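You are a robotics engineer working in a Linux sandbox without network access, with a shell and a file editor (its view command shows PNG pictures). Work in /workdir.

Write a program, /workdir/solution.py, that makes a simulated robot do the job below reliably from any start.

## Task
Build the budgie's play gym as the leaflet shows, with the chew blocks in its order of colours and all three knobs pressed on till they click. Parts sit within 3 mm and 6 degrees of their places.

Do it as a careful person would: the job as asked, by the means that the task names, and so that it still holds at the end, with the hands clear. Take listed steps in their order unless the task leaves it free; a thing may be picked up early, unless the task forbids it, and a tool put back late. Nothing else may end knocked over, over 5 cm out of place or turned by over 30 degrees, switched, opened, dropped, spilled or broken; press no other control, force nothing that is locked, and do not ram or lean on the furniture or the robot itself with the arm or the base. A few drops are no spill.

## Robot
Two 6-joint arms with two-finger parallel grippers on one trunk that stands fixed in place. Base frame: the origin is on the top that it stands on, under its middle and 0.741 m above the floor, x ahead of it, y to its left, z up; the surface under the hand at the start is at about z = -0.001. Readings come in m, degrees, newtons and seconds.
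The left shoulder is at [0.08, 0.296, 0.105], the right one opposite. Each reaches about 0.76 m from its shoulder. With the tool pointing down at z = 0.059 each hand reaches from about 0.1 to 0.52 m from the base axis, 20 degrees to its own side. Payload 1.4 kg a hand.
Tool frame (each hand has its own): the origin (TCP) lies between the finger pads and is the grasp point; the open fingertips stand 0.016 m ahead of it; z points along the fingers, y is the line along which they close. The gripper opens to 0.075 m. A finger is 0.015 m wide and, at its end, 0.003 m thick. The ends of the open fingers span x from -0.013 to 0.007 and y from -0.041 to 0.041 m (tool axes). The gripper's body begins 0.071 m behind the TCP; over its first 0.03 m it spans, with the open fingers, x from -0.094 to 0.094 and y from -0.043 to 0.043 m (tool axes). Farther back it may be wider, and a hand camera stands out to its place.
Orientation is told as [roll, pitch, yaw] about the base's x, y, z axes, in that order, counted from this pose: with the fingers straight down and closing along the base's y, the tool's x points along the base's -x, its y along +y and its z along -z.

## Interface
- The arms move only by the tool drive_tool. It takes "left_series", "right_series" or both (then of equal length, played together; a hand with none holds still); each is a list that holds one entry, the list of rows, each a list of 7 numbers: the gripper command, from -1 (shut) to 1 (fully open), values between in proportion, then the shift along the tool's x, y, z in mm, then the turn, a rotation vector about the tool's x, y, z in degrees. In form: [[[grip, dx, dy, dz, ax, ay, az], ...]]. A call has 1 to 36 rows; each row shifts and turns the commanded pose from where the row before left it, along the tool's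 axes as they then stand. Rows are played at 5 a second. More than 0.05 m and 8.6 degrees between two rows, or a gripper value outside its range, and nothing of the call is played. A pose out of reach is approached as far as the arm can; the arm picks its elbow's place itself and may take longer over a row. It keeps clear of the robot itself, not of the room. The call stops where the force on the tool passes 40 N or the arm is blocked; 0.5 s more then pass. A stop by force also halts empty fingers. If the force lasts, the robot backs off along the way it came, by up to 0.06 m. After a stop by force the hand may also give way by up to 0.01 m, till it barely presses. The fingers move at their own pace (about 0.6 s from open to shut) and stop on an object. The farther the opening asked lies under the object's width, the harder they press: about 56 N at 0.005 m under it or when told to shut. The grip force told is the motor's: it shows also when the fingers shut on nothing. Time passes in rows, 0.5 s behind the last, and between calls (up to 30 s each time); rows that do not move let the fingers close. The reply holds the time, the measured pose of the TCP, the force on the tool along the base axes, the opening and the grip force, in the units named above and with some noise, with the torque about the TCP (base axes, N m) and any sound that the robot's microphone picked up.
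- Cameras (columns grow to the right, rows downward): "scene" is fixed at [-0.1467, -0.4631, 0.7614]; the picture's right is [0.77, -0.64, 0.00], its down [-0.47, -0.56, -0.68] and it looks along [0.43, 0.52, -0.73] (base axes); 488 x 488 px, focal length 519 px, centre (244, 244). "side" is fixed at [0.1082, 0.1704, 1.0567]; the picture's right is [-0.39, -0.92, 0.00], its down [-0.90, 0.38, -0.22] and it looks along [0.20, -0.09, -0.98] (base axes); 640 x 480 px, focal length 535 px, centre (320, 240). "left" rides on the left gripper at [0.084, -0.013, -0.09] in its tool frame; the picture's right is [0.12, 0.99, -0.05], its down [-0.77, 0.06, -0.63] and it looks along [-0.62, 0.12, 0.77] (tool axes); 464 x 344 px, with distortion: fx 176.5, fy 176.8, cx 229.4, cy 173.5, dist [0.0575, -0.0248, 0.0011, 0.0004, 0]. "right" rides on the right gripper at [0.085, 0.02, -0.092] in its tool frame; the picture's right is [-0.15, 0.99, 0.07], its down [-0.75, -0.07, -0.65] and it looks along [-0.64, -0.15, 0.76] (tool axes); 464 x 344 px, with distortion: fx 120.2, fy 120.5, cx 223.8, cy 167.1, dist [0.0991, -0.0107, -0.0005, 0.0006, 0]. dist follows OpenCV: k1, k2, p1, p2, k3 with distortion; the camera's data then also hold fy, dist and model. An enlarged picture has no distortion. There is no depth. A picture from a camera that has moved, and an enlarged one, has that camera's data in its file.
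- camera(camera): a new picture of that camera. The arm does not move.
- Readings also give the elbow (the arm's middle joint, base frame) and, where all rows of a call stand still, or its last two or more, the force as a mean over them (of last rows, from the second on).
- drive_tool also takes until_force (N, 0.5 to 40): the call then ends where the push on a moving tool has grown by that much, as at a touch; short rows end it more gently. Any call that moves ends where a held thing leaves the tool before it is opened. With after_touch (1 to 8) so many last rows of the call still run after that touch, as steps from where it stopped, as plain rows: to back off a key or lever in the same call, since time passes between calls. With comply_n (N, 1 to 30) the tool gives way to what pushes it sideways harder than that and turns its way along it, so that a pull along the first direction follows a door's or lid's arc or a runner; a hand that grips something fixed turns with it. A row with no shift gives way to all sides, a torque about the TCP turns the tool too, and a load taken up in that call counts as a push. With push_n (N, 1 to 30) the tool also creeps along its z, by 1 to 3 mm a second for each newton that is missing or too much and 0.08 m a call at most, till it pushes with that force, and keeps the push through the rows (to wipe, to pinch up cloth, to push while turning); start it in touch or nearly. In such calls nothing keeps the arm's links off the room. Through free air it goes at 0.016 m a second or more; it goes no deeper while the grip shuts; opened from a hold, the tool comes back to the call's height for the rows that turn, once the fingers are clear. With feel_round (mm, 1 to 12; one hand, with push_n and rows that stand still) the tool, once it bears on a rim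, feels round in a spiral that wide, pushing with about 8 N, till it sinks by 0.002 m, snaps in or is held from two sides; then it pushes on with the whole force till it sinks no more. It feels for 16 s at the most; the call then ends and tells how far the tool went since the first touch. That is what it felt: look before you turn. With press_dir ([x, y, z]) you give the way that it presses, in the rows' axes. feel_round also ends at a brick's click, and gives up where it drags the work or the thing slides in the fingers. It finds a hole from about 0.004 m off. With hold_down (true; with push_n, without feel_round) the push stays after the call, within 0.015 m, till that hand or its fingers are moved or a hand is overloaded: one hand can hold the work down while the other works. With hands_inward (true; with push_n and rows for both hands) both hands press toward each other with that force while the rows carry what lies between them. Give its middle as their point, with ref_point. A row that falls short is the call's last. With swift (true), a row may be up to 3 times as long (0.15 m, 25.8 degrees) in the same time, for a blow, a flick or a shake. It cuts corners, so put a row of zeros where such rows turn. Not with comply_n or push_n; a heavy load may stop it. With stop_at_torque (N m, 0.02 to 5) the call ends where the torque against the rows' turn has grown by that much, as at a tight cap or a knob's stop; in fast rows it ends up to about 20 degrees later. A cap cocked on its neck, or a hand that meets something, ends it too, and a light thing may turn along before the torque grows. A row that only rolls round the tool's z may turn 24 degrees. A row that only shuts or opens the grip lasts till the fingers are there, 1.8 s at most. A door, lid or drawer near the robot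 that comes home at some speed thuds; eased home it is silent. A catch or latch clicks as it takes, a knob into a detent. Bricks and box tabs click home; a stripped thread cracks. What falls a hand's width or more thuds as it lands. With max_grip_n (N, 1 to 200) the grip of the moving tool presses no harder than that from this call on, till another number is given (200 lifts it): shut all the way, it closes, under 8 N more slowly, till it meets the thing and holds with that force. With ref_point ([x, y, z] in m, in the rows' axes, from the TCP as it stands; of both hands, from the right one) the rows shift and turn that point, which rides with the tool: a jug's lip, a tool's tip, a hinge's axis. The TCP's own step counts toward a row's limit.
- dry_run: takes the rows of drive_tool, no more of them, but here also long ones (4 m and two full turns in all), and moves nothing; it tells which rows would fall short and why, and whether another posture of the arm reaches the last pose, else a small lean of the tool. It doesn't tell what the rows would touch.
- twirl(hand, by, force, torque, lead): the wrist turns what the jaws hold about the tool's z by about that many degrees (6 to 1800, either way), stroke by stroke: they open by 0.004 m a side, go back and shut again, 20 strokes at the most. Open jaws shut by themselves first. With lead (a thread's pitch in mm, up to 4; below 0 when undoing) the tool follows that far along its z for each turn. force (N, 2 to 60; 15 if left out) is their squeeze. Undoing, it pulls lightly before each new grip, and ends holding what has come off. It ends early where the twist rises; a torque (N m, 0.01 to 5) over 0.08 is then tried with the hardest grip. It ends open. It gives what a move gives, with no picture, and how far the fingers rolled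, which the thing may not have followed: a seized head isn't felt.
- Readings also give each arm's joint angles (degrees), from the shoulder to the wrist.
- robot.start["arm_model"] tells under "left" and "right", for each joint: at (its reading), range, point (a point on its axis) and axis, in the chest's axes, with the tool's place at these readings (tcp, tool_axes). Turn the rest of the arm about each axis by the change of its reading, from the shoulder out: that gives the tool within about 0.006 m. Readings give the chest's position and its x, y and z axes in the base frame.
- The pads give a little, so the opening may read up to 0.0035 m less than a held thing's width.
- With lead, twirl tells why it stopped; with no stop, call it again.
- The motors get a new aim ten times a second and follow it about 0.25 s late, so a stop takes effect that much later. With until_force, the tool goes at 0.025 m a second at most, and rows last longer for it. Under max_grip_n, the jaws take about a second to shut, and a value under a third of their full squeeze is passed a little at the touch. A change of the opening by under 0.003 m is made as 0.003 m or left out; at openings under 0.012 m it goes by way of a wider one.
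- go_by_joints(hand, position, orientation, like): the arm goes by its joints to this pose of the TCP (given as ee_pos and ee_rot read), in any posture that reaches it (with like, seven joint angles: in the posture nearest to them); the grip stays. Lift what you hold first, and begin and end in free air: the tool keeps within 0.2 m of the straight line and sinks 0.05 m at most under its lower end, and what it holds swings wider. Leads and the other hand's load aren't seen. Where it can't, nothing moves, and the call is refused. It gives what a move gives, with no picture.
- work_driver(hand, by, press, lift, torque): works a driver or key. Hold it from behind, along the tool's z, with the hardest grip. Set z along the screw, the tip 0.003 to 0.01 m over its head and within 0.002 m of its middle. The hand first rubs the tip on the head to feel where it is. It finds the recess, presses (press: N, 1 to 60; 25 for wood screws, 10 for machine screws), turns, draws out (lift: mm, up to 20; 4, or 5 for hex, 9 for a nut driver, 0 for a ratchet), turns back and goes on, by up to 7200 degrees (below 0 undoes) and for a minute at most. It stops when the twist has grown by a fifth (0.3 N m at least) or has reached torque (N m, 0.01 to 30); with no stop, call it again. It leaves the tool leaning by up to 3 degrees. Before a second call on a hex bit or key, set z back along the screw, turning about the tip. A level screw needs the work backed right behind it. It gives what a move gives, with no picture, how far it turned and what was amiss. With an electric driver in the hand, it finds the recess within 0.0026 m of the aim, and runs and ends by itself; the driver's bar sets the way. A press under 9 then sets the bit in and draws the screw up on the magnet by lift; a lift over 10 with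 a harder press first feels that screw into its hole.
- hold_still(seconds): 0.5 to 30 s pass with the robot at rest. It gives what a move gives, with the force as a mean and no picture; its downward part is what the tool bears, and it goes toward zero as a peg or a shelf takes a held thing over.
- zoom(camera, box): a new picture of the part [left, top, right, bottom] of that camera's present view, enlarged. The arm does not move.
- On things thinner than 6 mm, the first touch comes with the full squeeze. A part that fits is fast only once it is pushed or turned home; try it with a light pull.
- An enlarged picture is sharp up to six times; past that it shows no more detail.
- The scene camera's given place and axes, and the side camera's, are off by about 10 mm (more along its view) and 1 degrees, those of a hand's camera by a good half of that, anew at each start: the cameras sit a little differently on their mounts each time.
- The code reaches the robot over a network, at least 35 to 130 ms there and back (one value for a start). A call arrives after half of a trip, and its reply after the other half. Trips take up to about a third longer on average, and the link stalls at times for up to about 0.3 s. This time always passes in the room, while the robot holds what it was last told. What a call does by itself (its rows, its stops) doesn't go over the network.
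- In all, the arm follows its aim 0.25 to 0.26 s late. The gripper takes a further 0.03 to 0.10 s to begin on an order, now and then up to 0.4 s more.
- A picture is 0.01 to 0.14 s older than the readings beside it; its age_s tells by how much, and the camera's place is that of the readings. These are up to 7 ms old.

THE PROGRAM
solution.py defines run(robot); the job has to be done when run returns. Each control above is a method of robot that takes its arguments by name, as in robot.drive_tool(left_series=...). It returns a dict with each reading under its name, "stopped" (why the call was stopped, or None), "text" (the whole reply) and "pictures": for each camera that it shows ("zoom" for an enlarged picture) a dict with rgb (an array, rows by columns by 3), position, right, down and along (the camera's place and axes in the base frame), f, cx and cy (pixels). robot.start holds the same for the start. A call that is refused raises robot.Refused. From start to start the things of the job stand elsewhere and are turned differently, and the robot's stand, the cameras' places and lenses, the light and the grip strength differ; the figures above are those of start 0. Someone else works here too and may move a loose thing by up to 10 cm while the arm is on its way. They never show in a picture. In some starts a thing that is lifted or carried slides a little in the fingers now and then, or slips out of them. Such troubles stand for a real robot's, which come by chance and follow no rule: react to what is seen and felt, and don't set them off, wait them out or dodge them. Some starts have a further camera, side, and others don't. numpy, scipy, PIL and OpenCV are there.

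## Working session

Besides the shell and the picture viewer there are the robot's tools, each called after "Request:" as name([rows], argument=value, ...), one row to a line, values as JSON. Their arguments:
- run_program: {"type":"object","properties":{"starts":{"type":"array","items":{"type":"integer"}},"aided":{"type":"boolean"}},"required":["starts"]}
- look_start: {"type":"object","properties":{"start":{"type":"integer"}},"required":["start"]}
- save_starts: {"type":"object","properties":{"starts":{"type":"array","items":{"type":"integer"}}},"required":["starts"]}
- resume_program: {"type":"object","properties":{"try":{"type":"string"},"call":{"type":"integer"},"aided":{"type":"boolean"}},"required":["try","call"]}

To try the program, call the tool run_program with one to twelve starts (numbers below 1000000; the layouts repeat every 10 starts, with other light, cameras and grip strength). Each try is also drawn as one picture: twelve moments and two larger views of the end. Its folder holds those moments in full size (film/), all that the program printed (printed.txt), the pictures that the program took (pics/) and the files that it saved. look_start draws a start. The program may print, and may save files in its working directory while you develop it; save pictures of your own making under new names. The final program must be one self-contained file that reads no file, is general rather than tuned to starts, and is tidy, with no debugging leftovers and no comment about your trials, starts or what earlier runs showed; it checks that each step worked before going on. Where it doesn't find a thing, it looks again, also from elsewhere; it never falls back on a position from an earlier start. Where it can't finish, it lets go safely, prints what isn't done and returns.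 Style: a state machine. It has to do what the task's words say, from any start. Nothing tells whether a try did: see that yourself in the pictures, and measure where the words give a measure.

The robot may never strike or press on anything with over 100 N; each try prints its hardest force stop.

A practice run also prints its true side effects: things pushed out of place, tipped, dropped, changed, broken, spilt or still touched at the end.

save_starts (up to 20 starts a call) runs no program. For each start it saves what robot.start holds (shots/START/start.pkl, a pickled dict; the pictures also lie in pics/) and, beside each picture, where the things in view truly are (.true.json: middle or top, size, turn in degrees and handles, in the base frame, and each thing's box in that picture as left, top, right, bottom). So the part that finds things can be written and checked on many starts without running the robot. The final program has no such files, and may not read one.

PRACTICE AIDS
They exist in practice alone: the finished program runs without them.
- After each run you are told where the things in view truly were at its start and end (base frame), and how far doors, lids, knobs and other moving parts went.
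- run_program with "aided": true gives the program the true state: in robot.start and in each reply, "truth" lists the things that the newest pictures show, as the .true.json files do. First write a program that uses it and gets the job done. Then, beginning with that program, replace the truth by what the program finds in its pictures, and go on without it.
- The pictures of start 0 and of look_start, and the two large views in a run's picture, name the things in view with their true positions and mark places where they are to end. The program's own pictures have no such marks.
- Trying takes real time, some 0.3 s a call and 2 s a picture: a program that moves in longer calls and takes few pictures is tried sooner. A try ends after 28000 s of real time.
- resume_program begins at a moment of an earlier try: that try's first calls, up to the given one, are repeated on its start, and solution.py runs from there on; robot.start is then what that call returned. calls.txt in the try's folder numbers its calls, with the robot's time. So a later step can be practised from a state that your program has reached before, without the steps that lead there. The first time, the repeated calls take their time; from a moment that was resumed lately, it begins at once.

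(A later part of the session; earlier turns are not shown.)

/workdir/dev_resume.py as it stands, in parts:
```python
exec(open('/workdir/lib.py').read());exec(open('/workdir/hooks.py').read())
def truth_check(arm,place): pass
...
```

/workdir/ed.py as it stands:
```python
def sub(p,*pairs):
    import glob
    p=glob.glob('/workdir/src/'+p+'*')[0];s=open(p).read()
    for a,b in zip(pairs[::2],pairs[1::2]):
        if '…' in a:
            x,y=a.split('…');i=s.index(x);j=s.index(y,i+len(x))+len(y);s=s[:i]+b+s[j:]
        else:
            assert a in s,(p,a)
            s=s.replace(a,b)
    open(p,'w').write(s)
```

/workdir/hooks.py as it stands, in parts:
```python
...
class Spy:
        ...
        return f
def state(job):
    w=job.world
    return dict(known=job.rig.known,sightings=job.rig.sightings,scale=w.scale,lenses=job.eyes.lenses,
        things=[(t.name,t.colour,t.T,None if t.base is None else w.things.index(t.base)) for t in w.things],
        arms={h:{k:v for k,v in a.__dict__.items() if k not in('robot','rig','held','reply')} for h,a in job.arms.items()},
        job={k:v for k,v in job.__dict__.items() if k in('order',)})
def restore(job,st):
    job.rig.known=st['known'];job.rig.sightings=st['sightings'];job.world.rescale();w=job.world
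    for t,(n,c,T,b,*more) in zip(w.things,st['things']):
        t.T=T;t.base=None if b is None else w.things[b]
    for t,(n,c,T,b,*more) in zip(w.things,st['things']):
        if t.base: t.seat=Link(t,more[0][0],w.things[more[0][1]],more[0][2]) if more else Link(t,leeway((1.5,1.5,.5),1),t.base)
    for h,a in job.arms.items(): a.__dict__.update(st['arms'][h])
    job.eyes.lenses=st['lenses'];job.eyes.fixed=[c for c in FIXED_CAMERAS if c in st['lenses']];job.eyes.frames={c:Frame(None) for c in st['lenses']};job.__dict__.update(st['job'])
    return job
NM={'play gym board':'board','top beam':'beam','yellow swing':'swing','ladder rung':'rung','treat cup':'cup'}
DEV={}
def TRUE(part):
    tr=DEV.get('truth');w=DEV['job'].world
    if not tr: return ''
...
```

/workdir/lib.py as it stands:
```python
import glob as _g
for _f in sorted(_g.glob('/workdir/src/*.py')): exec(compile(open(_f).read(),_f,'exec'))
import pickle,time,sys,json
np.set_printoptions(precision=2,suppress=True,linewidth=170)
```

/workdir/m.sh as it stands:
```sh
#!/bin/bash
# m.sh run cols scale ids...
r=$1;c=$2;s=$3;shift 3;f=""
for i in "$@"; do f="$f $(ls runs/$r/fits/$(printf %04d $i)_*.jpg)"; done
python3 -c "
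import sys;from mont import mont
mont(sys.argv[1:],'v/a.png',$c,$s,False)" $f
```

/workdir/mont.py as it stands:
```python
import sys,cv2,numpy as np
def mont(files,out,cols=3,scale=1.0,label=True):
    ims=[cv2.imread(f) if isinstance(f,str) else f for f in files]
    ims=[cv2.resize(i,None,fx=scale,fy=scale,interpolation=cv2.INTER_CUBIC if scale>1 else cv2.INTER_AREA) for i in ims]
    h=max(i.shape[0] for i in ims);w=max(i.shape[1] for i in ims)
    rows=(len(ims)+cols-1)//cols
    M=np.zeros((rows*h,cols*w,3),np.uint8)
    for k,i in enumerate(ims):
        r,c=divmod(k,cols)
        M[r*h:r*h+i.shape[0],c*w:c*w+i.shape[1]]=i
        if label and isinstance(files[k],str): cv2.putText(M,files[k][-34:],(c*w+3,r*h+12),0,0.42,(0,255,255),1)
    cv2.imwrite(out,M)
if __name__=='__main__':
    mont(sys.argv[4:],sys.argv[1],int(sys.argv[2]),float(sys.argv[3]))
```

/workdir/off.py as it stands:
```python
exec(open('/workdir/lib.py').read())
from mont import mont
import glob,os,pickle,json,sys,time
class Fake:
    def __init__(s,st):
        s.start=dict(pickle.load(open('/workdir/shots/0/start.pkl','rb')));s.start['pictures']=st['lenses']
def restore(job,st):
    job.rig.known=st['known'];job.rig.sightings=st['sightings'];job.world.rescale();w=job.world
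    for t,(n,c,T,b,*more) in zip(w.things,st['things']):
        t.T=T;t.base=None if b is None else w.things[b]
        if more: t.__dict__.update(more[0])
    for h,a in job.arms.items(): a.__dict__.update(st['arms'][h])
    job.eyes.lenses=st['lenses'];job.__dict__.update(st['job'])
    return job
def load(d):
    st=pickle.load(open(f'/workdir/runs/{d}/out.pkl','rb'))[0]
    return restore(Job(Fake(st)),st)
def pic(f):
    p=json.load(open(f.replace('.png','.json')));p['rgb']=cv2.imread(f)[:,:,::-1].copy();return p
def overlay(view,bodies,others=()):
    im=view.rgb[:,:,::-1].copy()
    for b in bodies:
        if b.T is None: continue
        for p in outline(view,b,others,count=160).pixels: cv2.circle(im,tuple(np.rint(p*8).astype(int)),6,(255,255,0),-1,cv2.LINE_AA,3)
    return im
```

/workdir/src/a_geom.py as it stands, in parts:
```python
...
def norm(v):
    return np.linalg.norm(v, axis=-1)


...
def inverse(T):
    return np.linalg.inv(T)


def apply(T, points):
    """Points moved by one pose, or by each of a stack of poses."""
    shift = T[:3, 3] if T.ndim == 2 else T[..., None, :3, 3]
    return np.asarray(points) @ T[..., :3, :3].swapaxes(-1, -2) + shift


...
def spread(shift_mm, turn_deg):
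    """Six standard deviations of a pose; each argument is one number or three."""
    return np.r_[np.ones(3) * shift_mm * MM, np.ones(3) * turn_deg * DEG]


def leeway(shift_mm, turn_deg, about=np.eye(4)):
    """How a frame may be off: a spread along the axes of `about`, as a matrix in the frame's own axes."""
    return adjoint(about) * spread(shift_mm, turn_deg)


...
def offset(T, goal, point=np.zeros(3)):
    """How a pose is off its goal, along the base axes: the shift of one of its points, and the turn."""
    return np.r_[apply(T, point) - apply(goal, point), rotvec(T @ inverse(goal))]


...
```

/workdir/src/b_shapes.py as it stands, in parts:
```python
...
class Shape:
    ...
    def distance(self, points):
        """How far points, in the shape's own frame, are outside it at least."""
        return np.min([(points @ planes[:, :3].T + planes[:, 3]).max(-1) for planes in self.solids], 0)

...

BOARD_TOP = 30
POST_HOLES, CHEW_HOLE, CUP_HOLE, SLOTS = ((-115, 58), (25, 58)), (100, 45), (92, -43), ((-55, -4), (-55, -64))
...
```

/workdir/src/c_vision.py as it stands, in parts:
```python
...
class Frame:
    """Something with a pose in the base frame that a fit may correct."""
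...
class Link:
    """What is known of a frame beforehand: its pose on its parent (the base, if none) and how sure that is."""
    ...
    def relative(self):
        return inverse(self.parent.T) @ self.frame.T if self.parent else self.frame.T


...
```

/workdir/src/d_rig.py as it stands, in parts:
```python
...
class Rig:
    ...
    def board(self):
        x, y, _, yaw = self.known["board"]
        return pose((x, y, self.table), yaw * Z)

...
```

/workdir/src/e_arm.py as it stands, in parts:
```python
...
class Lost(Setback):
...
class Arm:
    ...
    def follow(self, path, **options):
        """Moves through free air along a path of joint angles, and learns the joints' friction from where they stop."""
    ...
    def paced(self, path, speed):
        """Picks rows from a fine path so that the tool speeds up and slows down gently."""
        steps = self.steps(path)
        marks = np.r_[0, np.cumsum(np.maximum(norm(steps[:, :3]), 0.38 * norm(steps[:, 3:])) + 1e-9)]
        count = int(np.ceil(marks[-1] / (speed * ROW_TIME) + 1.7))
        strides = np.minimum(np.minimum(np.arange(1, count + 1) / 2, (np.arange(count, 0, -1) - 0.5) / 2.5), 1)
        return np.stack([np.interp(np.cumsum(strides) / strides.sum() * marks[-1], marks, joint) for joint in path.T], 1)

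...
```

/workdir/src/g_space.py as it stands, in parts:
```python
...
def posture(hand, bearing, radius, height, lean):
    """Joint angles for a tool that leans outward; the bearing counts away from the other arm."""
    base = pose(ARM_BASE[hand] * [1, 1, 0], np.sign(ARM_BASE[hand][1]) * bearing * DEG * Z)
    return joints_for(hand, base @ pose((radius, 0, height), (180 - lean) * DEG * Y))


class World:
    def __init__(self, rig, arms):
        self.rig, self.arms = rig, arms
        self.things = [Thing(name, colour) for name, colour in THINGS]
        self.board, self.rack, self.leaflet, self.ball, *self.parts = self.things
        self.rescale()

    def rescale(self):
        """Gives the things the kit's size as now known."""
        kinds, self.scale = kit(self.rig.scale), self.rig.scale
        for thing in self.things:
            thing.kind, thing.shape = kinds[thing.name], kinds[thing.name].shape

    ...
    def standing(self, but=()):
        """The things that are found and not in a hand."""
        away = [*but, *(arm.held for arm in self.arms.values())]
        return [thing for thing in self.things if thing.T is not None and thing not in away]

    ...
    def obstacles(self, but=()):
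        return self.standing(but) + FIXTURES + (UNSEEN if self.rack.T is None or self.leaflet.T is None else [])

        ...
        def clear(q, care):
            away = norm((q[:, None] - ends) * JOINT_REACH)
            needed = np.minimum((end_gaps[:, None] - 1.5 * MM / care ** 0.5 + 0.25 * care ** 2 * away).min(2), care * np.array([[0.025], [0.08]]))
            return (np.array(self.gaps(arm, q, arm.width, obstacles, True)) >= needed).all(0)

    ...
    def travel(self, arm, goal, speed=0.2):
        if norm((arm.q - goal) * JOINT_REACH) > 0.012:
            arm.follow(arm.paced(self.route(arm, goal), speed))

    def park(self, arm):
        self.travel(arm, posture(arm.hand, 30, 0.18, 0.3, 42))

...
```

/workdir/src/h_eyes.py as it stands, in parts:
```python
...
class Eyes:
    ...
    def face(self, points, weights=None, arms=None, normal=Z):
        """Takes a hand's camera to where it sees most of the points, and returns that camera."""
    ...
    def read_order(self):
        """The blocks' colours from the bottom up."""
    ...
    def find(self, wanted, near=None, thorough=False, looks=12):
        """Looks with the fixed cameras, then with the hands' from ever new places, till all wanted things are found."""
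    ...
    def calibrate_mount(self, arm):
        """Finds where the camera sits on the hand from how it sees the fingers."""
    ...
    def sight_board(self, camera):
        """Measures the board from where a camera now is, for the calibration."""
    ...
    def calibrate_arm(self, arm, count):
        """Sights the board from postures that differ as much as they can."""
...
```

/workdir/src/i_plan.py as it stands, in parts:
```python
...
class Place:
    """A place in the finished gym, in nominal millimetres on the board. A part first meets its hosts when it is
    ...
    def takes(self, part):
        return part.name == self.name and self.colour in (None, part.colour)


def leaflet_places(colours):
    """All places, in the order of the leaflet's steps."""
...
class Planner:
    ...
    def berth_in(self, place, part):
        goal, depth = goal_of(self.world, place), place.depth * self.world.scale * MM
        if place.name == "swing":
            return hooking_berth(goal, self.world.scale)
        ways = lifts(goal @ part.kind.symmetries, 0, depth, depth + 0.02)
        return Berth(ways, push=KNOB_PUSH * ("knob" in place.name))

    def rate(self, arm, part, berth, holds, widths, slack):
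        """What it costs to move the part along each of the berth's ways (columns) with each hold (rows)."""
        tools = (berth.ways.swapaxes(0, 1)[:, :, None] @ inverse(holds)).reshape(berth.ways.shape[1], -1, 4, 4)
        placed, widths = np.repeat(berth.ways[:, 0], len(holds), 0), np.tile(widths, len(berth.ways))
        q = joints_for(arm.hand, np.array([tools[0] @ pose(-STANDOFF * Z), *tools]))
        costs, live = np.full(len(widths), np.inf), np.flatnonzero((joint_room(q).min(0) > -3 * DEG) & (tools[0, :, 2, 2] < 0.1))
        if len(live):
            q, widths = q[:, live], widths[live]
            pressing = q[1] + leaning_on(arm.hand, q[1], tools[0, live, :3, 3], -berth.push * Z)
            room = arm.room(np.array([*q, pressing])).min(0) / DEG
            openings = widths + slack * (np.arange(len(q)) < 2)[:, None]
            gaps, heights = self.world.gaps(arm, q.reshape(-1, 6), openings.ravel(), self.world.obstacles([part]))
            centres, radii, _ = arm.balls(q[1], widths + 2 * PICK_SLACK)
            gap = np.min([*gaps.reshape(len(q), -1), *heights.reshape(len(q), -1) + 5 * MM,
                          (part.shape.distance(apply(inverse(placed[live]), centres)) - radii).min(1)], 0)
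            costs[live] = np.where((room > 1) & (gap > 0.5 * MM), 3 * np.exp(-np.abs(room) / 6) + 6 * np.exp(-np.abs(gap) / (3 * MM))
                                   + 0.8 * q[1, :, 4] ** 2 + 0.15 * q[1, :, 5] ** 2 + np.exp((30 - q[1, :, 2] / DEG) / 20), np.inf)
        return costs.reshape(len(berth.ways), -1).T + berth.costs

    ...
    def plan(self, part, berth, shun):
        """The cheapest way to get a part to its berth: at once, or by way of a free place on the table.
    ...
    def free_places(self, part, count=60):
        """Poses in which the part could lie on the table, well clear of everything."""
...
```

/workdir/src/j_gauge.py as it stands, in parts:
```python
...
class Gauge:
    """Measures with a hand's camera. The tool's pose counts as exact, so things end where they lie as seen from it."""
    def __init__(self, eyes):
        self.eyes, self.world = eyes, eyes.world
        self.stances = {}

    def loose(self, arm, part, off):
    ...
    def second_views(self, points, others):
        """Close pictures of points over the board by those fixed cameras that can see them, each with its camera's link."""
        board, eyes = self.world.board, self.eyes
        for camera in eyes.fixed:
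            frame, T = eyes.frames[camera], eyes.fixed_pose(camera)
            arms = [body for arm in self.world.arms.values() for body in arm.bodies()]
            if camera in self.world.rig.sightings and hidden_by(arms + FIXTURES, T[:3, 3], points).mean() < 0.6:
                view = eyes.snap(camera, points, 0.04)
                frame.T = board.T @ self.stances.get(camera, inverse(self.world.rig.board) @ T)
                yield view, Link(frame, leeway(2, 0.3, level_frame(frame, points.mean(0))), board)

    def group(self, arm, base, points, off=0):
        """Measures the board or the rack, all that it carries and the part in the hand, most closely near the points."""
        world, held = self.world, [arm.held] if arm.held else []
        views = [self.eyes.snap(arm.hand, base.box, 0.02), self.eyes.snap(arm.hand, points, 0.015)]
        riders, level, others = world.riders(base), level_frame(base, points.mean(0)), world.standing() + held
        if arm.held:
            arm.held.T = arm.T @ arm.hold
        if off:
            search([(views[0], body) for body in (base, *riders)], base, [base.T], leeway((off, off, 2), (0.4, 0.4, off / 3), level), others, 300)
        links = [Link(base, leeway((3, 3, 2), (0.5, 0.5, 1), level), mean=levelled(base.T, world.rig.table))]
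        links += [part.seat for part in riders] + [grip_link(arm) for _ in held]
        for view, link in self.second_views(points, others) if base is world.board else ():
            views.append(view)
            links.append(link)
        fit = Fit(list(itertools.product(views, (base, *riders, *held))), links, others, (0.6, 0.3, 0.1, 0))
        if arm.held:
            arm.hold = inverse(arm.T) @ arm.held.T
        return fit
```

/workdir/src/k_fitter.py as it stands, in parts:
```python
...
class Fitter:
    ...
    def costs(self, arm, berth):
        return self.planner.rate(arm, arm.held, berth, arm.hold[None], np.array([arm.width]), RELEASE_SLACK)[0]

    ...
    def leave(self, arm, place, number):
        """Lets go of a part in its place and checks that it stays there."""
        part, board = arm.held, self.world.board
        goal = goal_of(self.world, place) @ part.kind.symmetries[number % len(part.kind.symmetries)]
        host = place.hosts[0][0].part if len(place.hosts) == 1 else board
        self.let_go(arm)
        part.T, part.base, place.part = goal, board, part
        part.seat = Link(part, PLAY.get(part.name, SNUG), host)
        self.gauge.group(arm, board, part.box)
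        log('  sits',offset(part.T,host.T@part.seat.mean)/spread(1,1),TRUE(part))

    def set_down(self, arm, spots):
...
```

```bash
cd /workdir && cat > e1.py <<'EOF'
from ed import sub
sub('b','BOARD_TOP = 30','BOARD_TOP, POST_FOOT = 30, 10')
sub('i','''    chew_post, cup = Place("chew post"…    return [*sides''','''    chew_post, cup = Place("chew post", (*CHEW_HOLE, POST_FOOT), BOARD_TOP - POST_FOOT), Place("cup", (*CUP_HOLE, 18), 12)
    blocks = [Place("block", (*CHEW_HOLE, 53 + 18 * i), 82.5 - 18 * i, [(chew_post, (0, 0, 116))], colour) for i, colour in enumerate(colours)]
    purple_knob = Place("purple knob", (*CHEW_HOLE, 116), 10.5, blocks[0].hosts)
    posts = [Place("swing post", (*hole, POST_FOOT), BOARD_TOP - POST_FOOT) for hole in POST_HOLES]
    beam = Place("beam", (*np.mean(POST_HOLES, 0), 186), 22, [(post, (0, 0, 190)) for post in posts])
    red_knobs = [Place("red knob", (*post.at[:2], 192), 10, [(post, (0, 0, 190))]) for post in posts]
    swing = Place("swing", (*beam.at[:2], 184 - HOOK_HEIGHT), 0, [(beam, (0, 0, 0))])
    return [*sides''')
sub('k','''        self.gauge.group(arm, board, part.box)
        log('  sits',offset(part.T,host.T@part.seat.mean)/spread(1,1),TRUE(part))
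''','''        if not self.gauge.seated(arm, part):
            part.base, part.seat, place.part = None, None, None
            raise Lost(part)
''')
sub('j','''            arm.hold = inverse(arm.T) @ arm.held.T
        return fit
''','''            arm.hold = inverse(arm.T) @ arm.held.T
        return fit

    def seated(self, arm, part):
        """Whether a part is seen in its place on the board, from where the hand is or else from elsewhere."""
        for look in range(3):
            arm = self.world.arms[self.eyes.face(part.box)] if look else arm
            share = self.group(arm, self.world.board, part.box, 5 * bool(look)).share(part)
            off = offset(part.seat.relative(), part.seat.mean, part.shape.middle)
            log('  sits %.2f'%share,off/spread(1,1),TRUE(part))
            if share > 0.5 and norm(off[:3]) < 3 * MM and norm(off[3:5]) < 6 * DEG:
                return True
        return False
''','''        self.stances = {}
''','','self.stances.get(camera, inverse(self.world.rig.board) @ T)','inverse(self.world.rig.board) @ T')
EOF
python3 e1.py
cat > src/z_job.py <<'EOF'


# ---------------------------------------------------------------- the state machine

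PATIENCE = 8  # setbacks in a row before the job is given up


class State(Enum):
    WAKE = auto()
    CALIBRATE = auto()
    READ = auto()
    SURVEY = auto()
    CHOOSE = auto()
    PICK = auto()
    SET_DOWN = auto()
    FIT = auto()
    INSPECT = auto()
    RECOVER = auto()
    GIVE_UP = auto()
    DONE = auto()


class Job:
    """Each state is a method that does its step, checks it and returns the next state."""

    def __init__(self, robot):
        self.robot, self.rig = robot, Rig()
        self.arms = {hand: Arm(robot, hand, self.rig) for hand in HANDS}
        self.world = World(self.rig, self.arms)
        self.eyes, self.planner = Eyes(robot, self.world), Planner(self.world)
        self.gauge = Gauge(self.eyes)
        self.fitter = Fitter(self.gauge, self.planner)
        self.places, self.plan = [], None
        self.setbacks, self.interrupted = [], None

    @property
    def place(self):
        """The next place to fill."""
        return next((place for place in self.places if not place.part), None)

    def run(self, state=State.WAKE):
        while state is not State.DONE:
            log('STATE',state.name,CHECKPOINT(self,state))
            try:
                state = getattr(self, state.name.lower())()
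            except (Setback, self.robot.Refused) as setback:
                print(f"{state.name}: {setback}")
                log('SETBACK',setback)
                self.setbacks.append(setback)
                self.interrupted = self.interrupted if state is State.RECOVER else state
                state = State.RECOVER if len(self.setbacks) <= PATIENCE else State.GIVE_UP

    def wake(self):
        """Draws the hands back and finds how their cameras sit."""
        for arm in self.arms.values():
            bearing = arm.q[0] / DEG * np.sign(ARM_BASE[arm.hand][1])
            drawn_back = posture(arm.hand, bearing, 0.2, max(arm.T[2, 3], 0.17), 8)
            arm.follow(arm.paced(np.linspace(arm.q, drawn_back, 30), 0.15))
        for arm in self.arms.values():
            for bearing in (20, -20, 55):
                self.world.travel(arm, posture(arm.hand, bearing, 0.17, 0.13, -12))
                if self.eyes.calibrate_mount(arm):
                    break
            self.world.park(arm)
        return State.CALIBRATE

    def calibrate(self):
        """Finds the board, the rack and the leaflet, and learns the arms' errors from how they see the board."""
        world, eyes = self.world, self.eyes
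        for count in (6, 6):
            eyes.find([world.board])
            for arm in self.arms.values():
                for camera in eyes.fixed:
                    eyes.sight_board(camera)
                eyes.calibrate_arm(arm, count)
                world.park(arm)
            world.rescale()
            eyes.find([world.rack, world.leaflet], near=0.5 * X)
        return State.READ

    def read(self):
        colours = self.eyes.read_order()
        print("The blocks go on in this order:", ", ".join(colours))
        self.places = leaflet_places(colours)
        return State.SURVEY

    def survey(self):
        for arm in self.arms.values():
            self.world.park(arm)
        self.eyes.find(self.world.parts)
        return State.CHOOSE

    def choose(self):
        """Picks the part, the arm and the grip for the next place."""
        if self.place is None:
            return State.INSPECT
        parts = [part for part in self.world.standing() if self.place.takes(part) and part.base is not self.world.board]
        if not parts:
            return State.SURVEY
        plans = [self.planner.plan(part, self.planner.berth_in(self.place, part), 0.7 * len(self.setbacks)) for part in parts]
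        self.plan = min(plans, key=lambda plan: plan.cost)
        log('PLACE',self.place.name,self.plan.arm.hand,'%.1f'%self.plan.cost,'stopover' if self.plan.stopover is not None else '')
        if not np.isfinite(self.plan.cost):
            raise Lost(self.plan.part)
        return State.PICK

    def pick(self):
        self.fitter.pick(self.plan)
        return State.FIT if self.plan.stopover is None else State.SET_DOWN

    def set_down(self):
        spots = [] if self.plan.stopover is None else [self.plan.stopover]
        self.fitter.set_down(self.plan.arm, [*spots, *self.planner.free_places(self.plan.part)])
        return State.CHOOSE

    def fit(self):
        (self.fitter.hang if self.place.name == "swing" else self.fitter.insert)(self.plan.arm, self.place)
        self.setbacks.clear()
        return State.CHOOSE

    def inspect(self):
        for arm in self.arms.values():
            self.world.park(arm)
        return State.DONE

    def recover(self):
        return State.DONE

    def give_up(self):
        return State.DONE


def run(robot):
    Job(robot).run()
EOF
python3 - <<'EOF'
s=open('/workdir/hooks.py').read()
i=s.index('def state(job)');j=s.index("NM={")
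s=s[:i]+'''exec(open('/workdir/ckpt.py').read())
def CHECKPOINT(job,st):
    if st is State.CHOOSE:
        pickle.dump((state(job),DEV.get('truth'),CLK),open('ck%d.pkl'%CLK[1],'wb'));return 'ck%d'%CLK[1]
    return ''
'''+s[j:]
s+='''
def dev(robot,src=None,side=None):
    n=int(os.getcwd().split('start')[-1])
    if src:
        st,_,clk=pickle.load(open('/workdir/runs/%s_start%d/%s.pkl'%(src[0],n,src[1] if isinstance(src[1],str) else 'ck%d'%src[1][n]),'rb'))
        CLK[1]=clk[1]
        spy=Spy(robot);spy.start['pictures']=st['lenses']
        DEV['job']=job=restore(Job(spy),st);job.run(State.CHOOSE)
    else:
        DEV['job']=job=Job(Spy(robot,side=n%3==0 if side is None else side));job.run()
'''
open('/workdir/hooks.py','w').write(s)
open('/workdir/ckpt.py','w').write('''
def state(job):
    w=job.world;ix=w.things.index
    return dict(known=job.rig.known,sightings=job.rig.sightings,scale=w.scale,lenses=job.eyes.lenses,
        things=[(t.name,t.colour,t.T,None if t.base is None else ix(t.base),*([(t.seat.leeway,ix(t.seat.parent),t.seat.mean)] if t.seat else [])) for t in w.things],
        arms={h:{k:v for k,v in a.__dict__.items() if k not in('robot','rig','held','reply')} for h,a in job.arms.items()},
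        job=dict(order=[p.colour for p in job.places if p.colour],placed=[ix(p.part) if p.part else None for p in job.places]))
def restore(job,st):
    job.rig.known=st['known'];job.rig.sightings=st['sightings'];job.world.rescale();w=job.world
    for t,(n,c,T,b,*more) in zip(w.things,st['things']):
        t.T=T;t.base=None if b is None else w.things[b]
    for t,(n,c,T,b,*more) in zip(w.things,st['things']):
        if t.base: t.seat=Link(t,more[0][0],w.things[more[0][1]],more[0][2]) if more else Link(t,leeway((1.5,1.5,.5),1),t.base)
    for h,a in job.arms.items(): a.__dict__.update(st['arms'][h])
    job.eyes.lenses=st['lenses'];job.eyes.fixed=[c for c in FIXED_CAMERAS if c in st['lenses']];job.eyes.frames={c:Frame(None) for c in st['lenses']}
    job.places=leaflet_places(st['job']['order']);job.order=st['job']['order']
    for p,i in zip(job.places,st['job'].get('placed',())): p.part=None if i is None else w.things[i]
    return job
''')
s=open('/workdir/off.py').read()
i=s.index('def restore');j=s.index('def pic')
s=s[:i]+'''exec(open('/workdir/ckpt.py').read())
def log(*a): print(*a)
def TRUE(p): return ''
def load(d,f='out'):
    st=pickle.load(open(f'/workdir/runs/{d}/{f}.pkl','rb'))[0]
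    return restore(Job(Fake(st)),st)
'''+s[j:]
open('/workdir/off.py','w').write(s)
EOF
cat > stub.sh <<'EOF'
#!/bin/bash
# stub.sh 'args of dev'
cat > /workdir/solution.py <<EOT
exec(open('/workdir/lib.py').read());exec(open('/workdir/hooks.py').read())
def run(robot): dev(robot,$1)
EOT
EOF
chmod +x stub.sh; ./stub.sh "('016','out')"; python3 -c "
import pickle;print(pickle.load(open('runs/016_start133/out.pkl','rb'))[2])"; head -3 runs/022_start133/calls.txt | cut -c1-200;  tail -2 runs/022_start133/calls.txt | cut -c1-200
```

```text
[191.9, 118]
1 2.5 s drive_tool
2 4.6 s drive_tool
3 6.5 s drive_tool
603 651.9 s zoom
604 653.6 s drive_tool
```

Request:
resume_program(try="016_start133", call=118, aided=true)

```text
start 133: the program ran to its end; ended at 665 s after 440 calls; force stops 0; side effects: the hand isn't clear of gym bead; picture: runs/023_start133/film.png
truly, at the start (base frame, m): play gym board middle [0.349, 0.093, 0.007], turned -106.0 degrees; swing post middle [0.55, 0.273, 0.099], turned -58.0 degrees; swing post middle [0.567, 0.334, 0.099], turned 131.0 degrees; top beam middle [0.329, 0.441, -0.003], turned 154.0 degrees; yellow swing middle [0.379, -0.319, 0.001], turned -123.0 degrees; ladder side middle [0.511, 0.35, 0.048], turned 75.0 degrees; ladder side middle [0.46, 0.364, 0.048], turned 75.0 degrees; ladder rung middle [0.161, 0.037, -0.002], turned -90.0 degrees; ladder rung middle [0.293, -0.122, -0.002], turned -106.0 degrees; ladder rung middle [0.287, -0.186, -0.002], turned -93.0 degrees; chew post middle [0.584, 0.396, 0.059], turned 7.0 degrees; blue chew block middle [0.181, 0.112, 0.0], turned 104.0 degrees; orange chew block middle [0.24, -0.318, 0.0], turned 58.0 degrees; green chew block middle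 [0.299, -0.253, 0.0], turned -96.0 degrees; pink chew block middle [0.49, 0.062, 0.0], turned -105.0 degrees; treat cup middle [0.514, 0.152, 0.009], turned 24.0 degrees
truly, at the end (base frame, m): play gym board middle [0.349, 0.093, 0.007], turned -106.0 degrees; swing post middle [0.55, 0.273, 0.099], turned -58.0 degrees; swing post middle [0.567, 0.334, 0.099], turned 131.0 degrees; top beam middle [0.329, 0.441, -0.003], turned 154.0 degrees; yellow swing middle [0.379, -0.319, 0.001], turned -123.0 degrees; ladder side middle [0.3, 0.168, 0.054], turned -106.0 degrees; ladder side middle [0.361, 0.15, 0.054], turned -106.0 degrees; ladder rung middle [0.321, 0.122, 0.092], turned 73.0 degrees; ladder rung middle [0.341, 0.195, 0.041], turned -107.0 degrees; ladder rung middle [0.331, 0.158, 0.067], turned -107.0 degrees; chew post middle [0.365, -0.022, 0.063], turned -24.0 degrees; blue chew block middle [0.365, -0.022, 0.047], turned 74.0 degrees; orange chew block middle [0.365, -0.022, 0.066], turned 74.0 degrees; green chew block middle [0.365, -0.022, 0.085], turned -16.0 degrees; pink chew block middle [0.365, -0.022, 0.104], turned -106.0 degrees; treat cup middle [0.278, 0.013, 0.028], turned 13.0 degrees
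PICK: the purple knob is not where it was
```

```bash
cd /workdir && cat > lg.sh <<'EOF'
#!/bin/bash
# lg.sh run [from to] : compact log
sed -n "${2:-1},${3:-\$}p" runs/$1*/log.txt | cut -c13- | sed 's/  */ /g;s/\[ /[/g;s/ \]/]/g;s/^ //;s/ group / /;s/ [a-z][a-z]0\b//g' | awk '/^fit|^STATE|^settled|^width/{printf "%s; ",$0;next}{print}'
EOF
n=$(grep -n "PLACE cup" runs/023*/log.txt | cut -d: -f1); ./lg.sh 023 $((n-6))
```

```text
pushed [-0.32 0.09 -1.23 -0.1 0.26 0.08]
fit 70 bo97 po66; seen [-0. 0.01 0.39 -0.17 0.11 -0.] T[-1. -0. -1.] 0
fit 71 bo98 si74 ru77 po78; sits 0.78 [-0.04 0.02 0.26 -0.08 -0.03 -0.] T[-1. -0. -1.] 0
STATE CHOOSE ck372; PLACE cup left 1.5 
STATE PICK ; fit 72 loose cu92; moved [-0.58 0.83 -1.87 -0.13 0.13 0.02]
fit 73 loose cu81; moved [-0.45 -2.44 -0.37 0.1 -0.04 0.]
settled [-1.27 1.51 -0.97 -0.12 -0.29 -0.11]; width 45.0 of 46.5; fit 74 hold cu90; hold [0.5 -0.11 -0.61 -0.26 0.33 0.09]
STATE FIT ; fit 75 hold cu89; hold [0.06 -0.02 -0.11 0.03 -0.01 -0.01]
fit 76 bo94 si87 si81 ru84 ru84 po71 cu93; seen [1.12 1.7 32.82 -0.04 0.24 0.01] T[-1. 0. -1.] 0
fit 77 bo93 si87 si78 ru86 ru86 po66 cu91; seen [1.82 -0.42 18.73 -0.79 -0.3 0.03] T[-0. 0. -1.] 1
miss 1.25
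fit 78 bo91 si88 si82 ru83 ru86 po58 cu90; seen [0.43 -0.56 16.5 -0.84 -0.18 -0.47] T[-1. 0. -1.] 1
miss 0.25
entered [-0.37 0.41 -6.24 0.2 0.56 -0.47]
down [0.11 0.33 0.66 0.01 0.15 -0.01]
pushed [-0.08 0.34 0.36 0.01 0.15 -0.01]
fit 79 bo94 si90 si85 ru85 ru84 po68 cu89; seen [0.12 0.47 0.54 -0.03 0.15 -0.1] T[-1. 1. -1.] 0
fit 80 bo96 si80 si81 ru84 ru85 po74 cu93; sits 0.93 [-0.34 0.09 0.48 -0.13 -0.11 0.03] T[-1. 1. -1.] 0
STATE CHOOSE ck408; PLACE block right 2.7 
STATE PICK ; fit 81 loose bl70; moved [-1.19 -2.18 0.08 -0.26 -0.22 0.75]
fit 82 loose bl77; moved [0.79 0.4 -0.69 -0.36 -0.14 0.07]
settled [0.12 0.77 0.28 -0.08 0.23 0.07]; width 31.0 of 31.7; fit 83 hold bl84; hold [-0.02 0.24 -0.2 0.05 0.77 -0.04]
STATE FIT ; fit 84 hold bl84; hold [0.04 0.08 -0.02 0.02 0.02 0.02]
fit 85 bo92 si70 si67 ru72 ru72 ru58 po84 cu91 bl90; seen [0.91 2.18 105.49 1.2 -0.35 0.22] T[-0. 1. -1.] 1
fit 86 bo93 si67 si58 ru79 ru44 ru77 po81 cu94 bl89; seen [0.86 -0.42 91.45 0.57 -0.66 -0.15] T[-0. 1. -1.] 1
miss 1.23
fit 87 bo93 si68 si59 ru76 ru65 ru72 po84 cu94 bl88; seen [0.54 -0.83 91.41 0.36 -0.75 -0.03] T[-0. 0. -1.] 1
miss 1.09
fit 88 bo93 si68 si56 ru81 ru64 ru73 po84 cu94 bl88; seen [1.24 -0.17 91.89 0.62 -1.09 -0.04] T[-1. 0. -0.] 1
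miss 1.71
fit 89 bo93 si68 si53 ru81 ru67 ru58 po86 cu94 bl89; seen [-0.63 -0.77 91.03 0.55 -0.52 -0.05] T[-1. 1. -0.] 1
miss 0.61
entered [0.62 0.5 -8.17 -0.14 0.84 -0.17]
down [0.12 0.7 2.09 -0.07 -0. 0.18]
pushed [-0.59 0.37 0.91 -0.15 0.08 0.15]
fit 90 bo87 si60 si55 ru83 ru72 ru66 po87 cu93 bl81; seen [0.28 -0.49 0.37 -0.63 0.18 -0.01] T[-0. -1. -1.] 1
fit 91 bo87 si63 si61 ru71 ru73 ru72 bl90 po87 cu92; sits 0.90 [-0.36 -0.46 -0.05 -0.3 0.7 -0.07] T[-1. -1. -1.] 0
STATE CHOOSE ck457; PLACE block right 3.1 
STATE PICK ; fit 92 loose bl92; moved [1.91 1.27 3.8 0.18 -0.33 0.5]
fit 93 loose bl90; moved [-0.04 1.59 -0.44 0.16 -0.05 0.28]
settled [-1.2 -0.77 -0.53 0.17 -0.1 0.15]; width 31.0 of 31.7; fit 94 hold bl90; hold [1.61 0.17 -0.25 -0.05 0.76 0.08]
STATE FIT ; fit 95 hold bl90; hold [0.01 0.05 -0.08 0. -0.15 -0.07]
fit 96 bo91 si63 si70 ru72 ru74 ru62 bl85 po85 cu96 bl90; seen [2.53 -2.45 88.44 0.34 -0.27 -0.47] T[-1. -0. -1.] 0
fit 97 bo93 si71 si74 ru76 ru60 ru36 bl87 po95 cu96 bl94; seen [0.62 0.51 70.99 0.62 -0.53 -0.02] T[-0. -1. -0.] 1
miss 1.13
fit 98 bo93 si68 si71 ru73 ru74 ru44 bl84 po95 cu96 bl95; seen [-0.43 0.18 70.9 0.11 -0.62 -0.11] T[-0. -0. -1.] 1
miss 0.37
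entered [0.12 1.42 -8.37 -0.65 0.34 -0.1]
down [-0.89 1.17 -0.81 -0.22 0.03 0.21]
pushed [-1.39 1.26 -1.99 -0.19 0.13 0.35]
fit 99 bo86 si65 si78 ru72 ru60 ru64 bl87 po87 cu96 bl78; seen [0.03 0.24 0.27 -0.49 0.08 0.56] T[-1. -0. -1.] 0
fit 100 bo94 si68 si84 ru81 ru57 ru36 bl90 bl89 po83 cu95; sits 0.89 [0.01 0.36 0.34 -0.05 -0.44 0.17] T[-0. -0. -1.] 0
STATE CHOOSE ck492; PLACE block right 2.5 
STATE PICK ; fit 101 loose bl87; moved [-1.19 -1.34 2.1 0.13 -0.32 -0.32]
fit 102 loose bl90; moved [0.73 0.31 -1.04 0.13 0.62 0.15]
settled [-0.1 -0.22 -0.68 0.21 -0.51 0.09]; width 30.7 of 31.7; fit 103 hold bl86; hold [0.58 0.23 -0.11 -0.11 1.03 0.06]
STATE FIT ; fit 104 hold bl82; hold [-0.14 -0.06 0.34 0.07 -0.5 0.01]
fit 105 bo91 si63 si70 ru75 ru73 ru66 bl83 bl90 po83 cu94 bl87; seen [2.46 -1.08 71.28 0.6 -0.72 -0.35] T[-1. -0. -1.] 1
fit 106 bo93 si72 si74 ru82 ru67 ru47 bl86 bl91 po92 cu96 bl92; seen [-0.74 0.77 53.08 0.75 -0.17 0.27] T[-1. -0. -0.] 1
miss 1.19
fit 107 bo94 si72 si71 ru76 ru70 ru58 bl86 bl90 po91 cu97 bl93; seen [-0.13 0.35 51.93 0.49 -0.33 0.12] T[-0. 0. -0.] 1
miss 0.56
entered [0.14 -0.56 -9.35 -0.69 0.73 0.01]
down [0.01 -0.7 0.71 -0.12 -0.11 0.04]
pushed [-0.28 -0.4 -0.51 -0. -0.05 -0.02]
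fit 108 bo90 si65 si84 ru71 ru70 ru55 bl90 bl90 po75 cu97 bl81; seen [-0.06 -0.49 0.41 -0.17 -0.11 -0.19] T[-1. 0. -1.] 0
fit 109 bo94 si68 si88 ru74 ru53 ru47 bl86 bl89 bl88 po81 cu97; sits 0.88 [-0.35 -0.39 0.38 0.13 -0.14 0.09] T[-1. 0. -1.] 0
STATE CHOOSE ck524; PLACE block right 2.6 
STATE PICK ; fit 110 loose bl92; moved [-0.45 0.09 -0.11 0.09 0.24 0.05]
fit 111 loose bl94; moved [0.14 -0.27 -0.22 -0.03 0.1 -0.05]
settled [-0.49 1.22 0.27 -0.17 0.27 0.12]; width 31.0 of 31.7; fit 112 hold bl90; hold [0.23 0.15 -0.25 -0.02 -0.94 0.05]
STATE FIT ; fit 113 hold bl92; hold [-0.26 0.05 0.31 0.05 -0.06 -0.1]
fit 114 bo91 si72 si78 ru73 ru67 ru53 bl82 bl84 bl86 po84 cu93 bl92; seen [-0.16 -4.39 48.14 -0.34 0.13 -0.33] T[-1. 0. -0.] 1
fit 115 bo91 si71 si72 ru80 ru64 ru62 bl83 bl79 bl87 po86 cu96 bl90; seen [0.07 -0.22 33.08 0.28 -0.53 -0.18] T[-1. 0. -0.] 0
miss 0.33
entered [0.05 1.08 -7.58 -0.59 0.73 -0.23]
down [0.44 1.29 0.42 -0.21 0.21 0.22]
pushed [-0.7 1.04 -0.27 0.04 -0.03 0.31]
fit 116 bo91 si65 si69 ru69 ru71 ru68 bl87 bl88 bl75 po74 cu96 bl91; seen [-0.36 0.42 0.35 -0.07 0.01 0.2] T[-0. -0. -1.] 0
fit 117 bo94 si70 si71 ru83 ru71 ru54 bl89 bl87 bl79 bl89 po71 cu96; sits 0.89 [-0.08 0.52 0.35 -0.02 0.02 0.31] T[-0. -1. -1.] 0
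STATE CHOOSE ck553; PLACE purple knob left 2.7 
STATE PICK ; fit 118 loose kn95; moved [-2.11 -0.76 -0.65 -0.1 0.04 0.]
fit 119 loose; SETBACK the purple knob is not where it was
STATE RECOVER ; 
```

View /workdir/runs/023_start133/film.png

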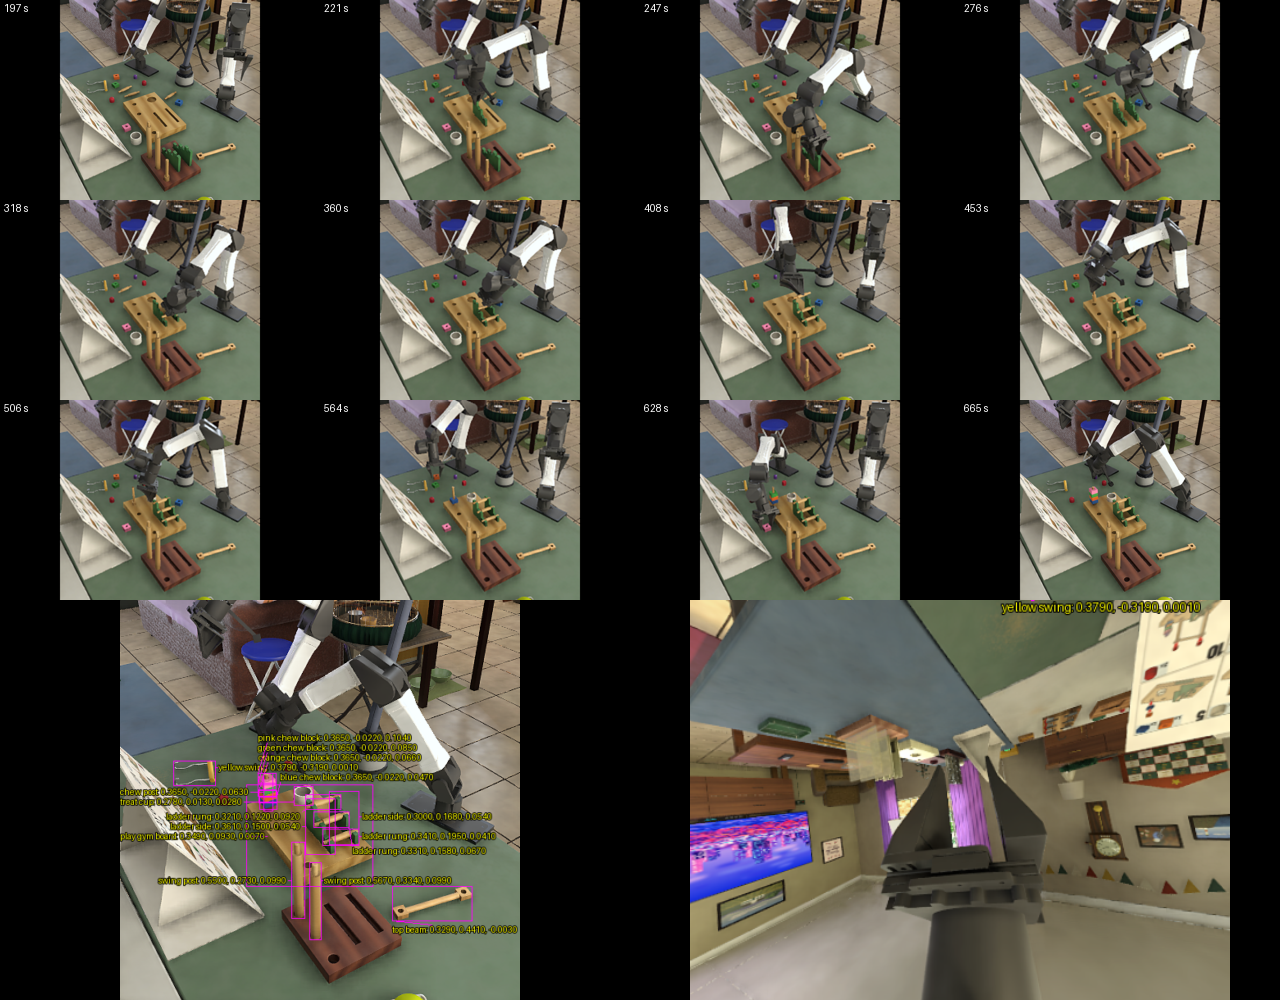

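```bash
cd /workdir && ./m.sh 023_start133 2 1 118 119
```

```text
(no output)
```

View /workdir/v/a.png

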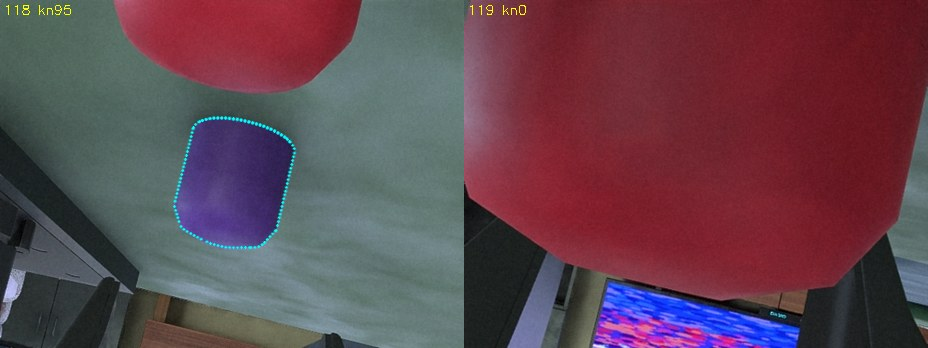

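```bash
cd /workdir && cat > e1.py <<'EOF'
from ed import sub
sub('g','''class World:''','''def clearance(points, obstacles):
    """The distance of each point from the nearest obstacle, up to 9 cm."""
    gaps = np.full(points.shape[:-1], 0.09)
    for body in obstacles:
        local = apply(inverse(body.T), points)
        near = np.maximum(local - body.shape.high, body.shape.low - local).max(-1) - body.margin < gaps
        if near.any():
            gaps[near] = np.minimum(gaps[near], body.shape.distance(local[near]) - body.margin)
    return gaps


class World:''','''        gaps = np.min([apart - 0.012…        return np.minimum(gaps.min(1)''','''        from_foot = norm(centres - ARM_BASE[arm.hand] - 0.02 * Z) - 0.085
        gaps = np.min([apart - 0.012, from_foot, from_pole, clearance(centres, obstacles)], 0) - radii
        return np.minimum(gaps.min(1)''')
sub('i','''        gaps = np.min([body.shape.distance(apply(inverse(body.T), points))…[:count]''','''        return poses[clearance(points, self.world.obstacles([part])).min(1) > 0.025][:count]''',
'''            costs[live] = np.where(…np.inf)''','''            sight = apply(tools[0, live], np.outer(np.linspace(0.25, 0.85, 5), arm.mount[:3, 3]))
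            blind = np.interp(clearance(sight, obstacles).min(1), (0, 10 * MM), (4, 0))
            strain = 0.8 * q[1, :, 4] ** 2 + 0.15 * q[1, :, 5] ** 2 + np.exp((30 - q[1, :, 2] / DEG) / 20) + 3 * np.exp(-np.abs(room) / 6)
            costs[live] = np.where((room > 1) & (gap > 0.5 * MM), blind + strain + 6 * np.exp(-np.abs(gap) / (3 * MM)), np.inf)''',
'''            q, widths = q[:, live], widths[live]''','''            q, widths, obstacles = q[:, live], widths[live], self.world.obstacles([part])''',
'''openings.ravel(), self.world.obstacles([part]))''','''openings.ravel(), obstacles)''')
EOF
python3 e1.py; ./stub.sh "('023','ck553')"; sed -n 551,555p runs/023_start133/calls.txt;  python3 -c "
import pickle;print(pickle.load(open('runs/023_start133/ck553.pkl','rb'))[2])"
```

```text
551 649.1 s zoom
552 649.1 s zoom
553 649.2 s zoom
554 654.7 s drive_tool
555 662.9 s drive_tool
[649.0, 553]
```

Request:
resume_program(try="023_start133", call=553, aided=true)

```text
start 133: the program ran to its end; ended at 710 s after 56 calls; force stops 1, the hardest at 205 N; side effects: gym board is still touched; gym bead is still touched; picture: runs/024_start133/film.png
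truly, at the start (base frame, m): play gym board middle [0.349, 0.093, 0.007], turned -106.0 degrees; swing post middle [0.55, 0.273, 0.099], turned -58.0 degrees; swing post middle [0.567, 0.334, 0.099], turned 131.0 degrees; top beam middle [0.329, 0.441, -0.003], turned 154.0 degrees; yellow swing middle [0.379, -0.319, 0.001], turned -123.0 degrees; ladder side middle [0.511, 0.35, 0.048], turned 75.0 degrees; ladder side middle [0.46, 0.364, 0.048], turned 75.0 degrees; ladder rung middle [0.161, 0.037, -0.002], turned -90.0 degrees; ladder rung middle [0.293, -0.122, -0.002], turned -106.0 degrees; ladder rung middle [0.287, -0.186, -0.002], turned -93.0 degrees; chew post middle [0.584, 0.396, 0.059], turned 7.0 degrees; blue chew block middle [0.181, 0.112, 0.0], turned 104.0 degrees; orange chew block middle [0.24, -0.318, 0.0], turned 58.0 degrees; green chew block middle [0.299, -0.253, 0.0], turned -96.0 degrees; pink chew block middle [0.49, 0.062, 0.0], turned -105.0 degrees; treat cup middle [0.514, 0.152, 0.009], turned 24.0 degrees
truly, at the end (base frame, m): play gym board middle [0.349, 0.093, 0.007], turned -106.0 degrees; swing post middle [0.55, 0.273, 0.099], turned -58.0 degrees; swing post middle [0.567, 0.334, 0.099], turned 131.0 degrees; top beam middle [0.329, 0.441, -0.003], turned 154.0 degrees; yellow swing middle [0.379, -0.319, 0.001], turned -123.0 degrees; ladder side middle [0.3, 0.168, 0.054], turned -106.0 degrees; ladder side middle [0.361, 0.15, 0.054], turned -107.0 degrees; ladder rung middle [0.321, 0.122, 0.092], turned 73.0 degrees; ladder rung middle [0.341, 0.195, 0.041], turned -107.0 degrees; ladder rung middle [0.331, 0.159, 0.067], turned -107.0 degrees; chew post middle [0.392, -0.143, -0.001], turned -46.0 degrees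; blue chew block middle [0.372, -0.036, 0.032], turned 72.0 degrees; orange chew block middle [0.378, -0.038, 0.051], turned 74.0 degrees; green chew block middle [0.314, -0.03, 0.032], turned -178.0 degrees; pink chew block middle [0.319, 0.003, 0.032], turned -86.0 degrees; treat cup middle [0.278, 0.012, 0.028], turned 12.0 degrees
FIT: stopped in row 2 (left hand): the force on the tool passed its limit at 205 N (the readings are from after the stop); the commanded pose is now the measured one
```

```bash
cd /workdir && ./lg.sh 024; ls runs/024_start133/film | head -20
```

```text
STATE CHOOSE ck553; PLACE purple knob left 2.9 
STATE PICK ; fit 1 loose kn94; moved [2.53 -0.5 -0.82 -0.1 0.05 0.01]
fit 2 loose kn82; moved [-3.48 -0.86 0.45 -0.03 0.07 -0.]
settled [-0.55 1.04 -0.36 -0.1 -0.07 0.06]; width 20.1 of 21.2; fit 3 hold kn86; hold [0.43 -0.19 0.54 0.06 -0.5 -0.01]
STATE FIT ; fit 4 hold kn90; hold [0.29 0.08 -0.27 -0.02 -1.01 0.]
fit 5 bo88 bl14 bl18 bl20 bl9 po5 cu76 kn91; seen [-0.13 -4.25 29.87 -0.51 -0.58 -0.29] 
fit 6 bo84 bl22 bl14 bl21 bl12 po17 cu86 kn94; seen [0.94 -0.66 15.74 -0.55 -0.18 0.22] 
miss 1.45
fit 7 bo82 bl23 bl12 bl25 bl15 po22 cu80 kn96; seen [-1.33 -0.33 14. -0.46 -0.27 -0.05] 
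miss 1.30
fit 8 bo83 bl24 bl11 bl25 bl17 po20 cu84 kn95; seen [0.52 -0.39 15.19 -0.77 -0.8 0.29] 
miss 0.92
fit 9 bo83 si78 bl25 bl12 bl25 bl14 po19 cu84 kn95; seen [-0.15 0.64 16.29 0.02 -0.36 0.21] 
miss 0.40
entered [0.04 1.11 -7.84 1.56 0.7 0.25]
fit 10 bo84 si86 bl25 bl15 bl19 bl11 cu92 kn94; seen [0.07 0.13 3.23 1.07 0.5 -0.05] 
pushed 6 [-10.49 11.6 -11.63 4.4 3.71 -0.06] [0.1, -0.6, 1.7] 
pushed 10 [-12.28 13.2 -14.05 4.86 4.09 -0.06] [1.7, 0.1, 6.4] 
pushed 14 [-12.92 13.57 -15.16 5.01 4.22 -0.15] [1.3, -0.9, 11.1] 
pushed 18 [-13.66 15.21 -16.27 5.36 4.41 -0.09] [-0.8, 1.0, 14.2] 
pushed 22 [-14.13 15.69 -17.78 5.54 4.66 -0.05] [-0.7, 0.7, 17.4] 
pushed 26 [-17.37 18.46 -23.6 6.36 5.55 -0.16] [-0.8, -0.5, 21.5] 
pushed 30 [-19.12 20.05 -27.62 7.04 6.12 -0.15] [0.7, -0.8, 23.4] 
pushed 34 [-21.15 22.36 -29.42 7.52 6.63 -0.11] [-1.6, 1.1, 26.6] 
pushed 38 [-26.23 27.91 -32.53 8.86 7.97 -0.2] [-2.0, 1.1, 31.7] 
STOPPED stopped in row 2 (left hand): the force on the tool passed its limit at 205 N (the readings are from after the stop); the commanded pose is now the measured one
SETBACK stopped in row 2 (left hand): the force on the tool passed its limit at 205 N (the readings are from after the stop); the commanded pose is now the measured one
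STATE RECOVER ; 00_197s.png
01_221s.png
02_247s.png
03_276s.png
04_318s.png
05_360s.png
06_430s.png
07_479s.png
08_533s.png
09_592s.png
10_664s.png
11_710s.png
```

```bash
cd /workdir && ./m.sh 024_start133 3 0.8 1 2 3 4 5; sed -n 553,570p runs/024_start133/calls.txt | tr '\n' ';'
```

```text
553 649.4 s zoom;554 654.6 s drive_tool;555 663.9 s drive_tool;556 663.9 s zoom;557 666.1 s drive_tool;558 666.1 s zoom;559 667.7 s drive_tool;560 668.6 s drive_tool;561 670.4 s drive_tool;562 670.5 s zoom;563 674.7 s drive_tool;564 674.7 s zoom;565 674.8 s zoom;566 674.9 s zoom;567 675.5 s zoom;568 677.4 s drive_tool;569 677.5 s zoom;570 677.6 s zoom;
```

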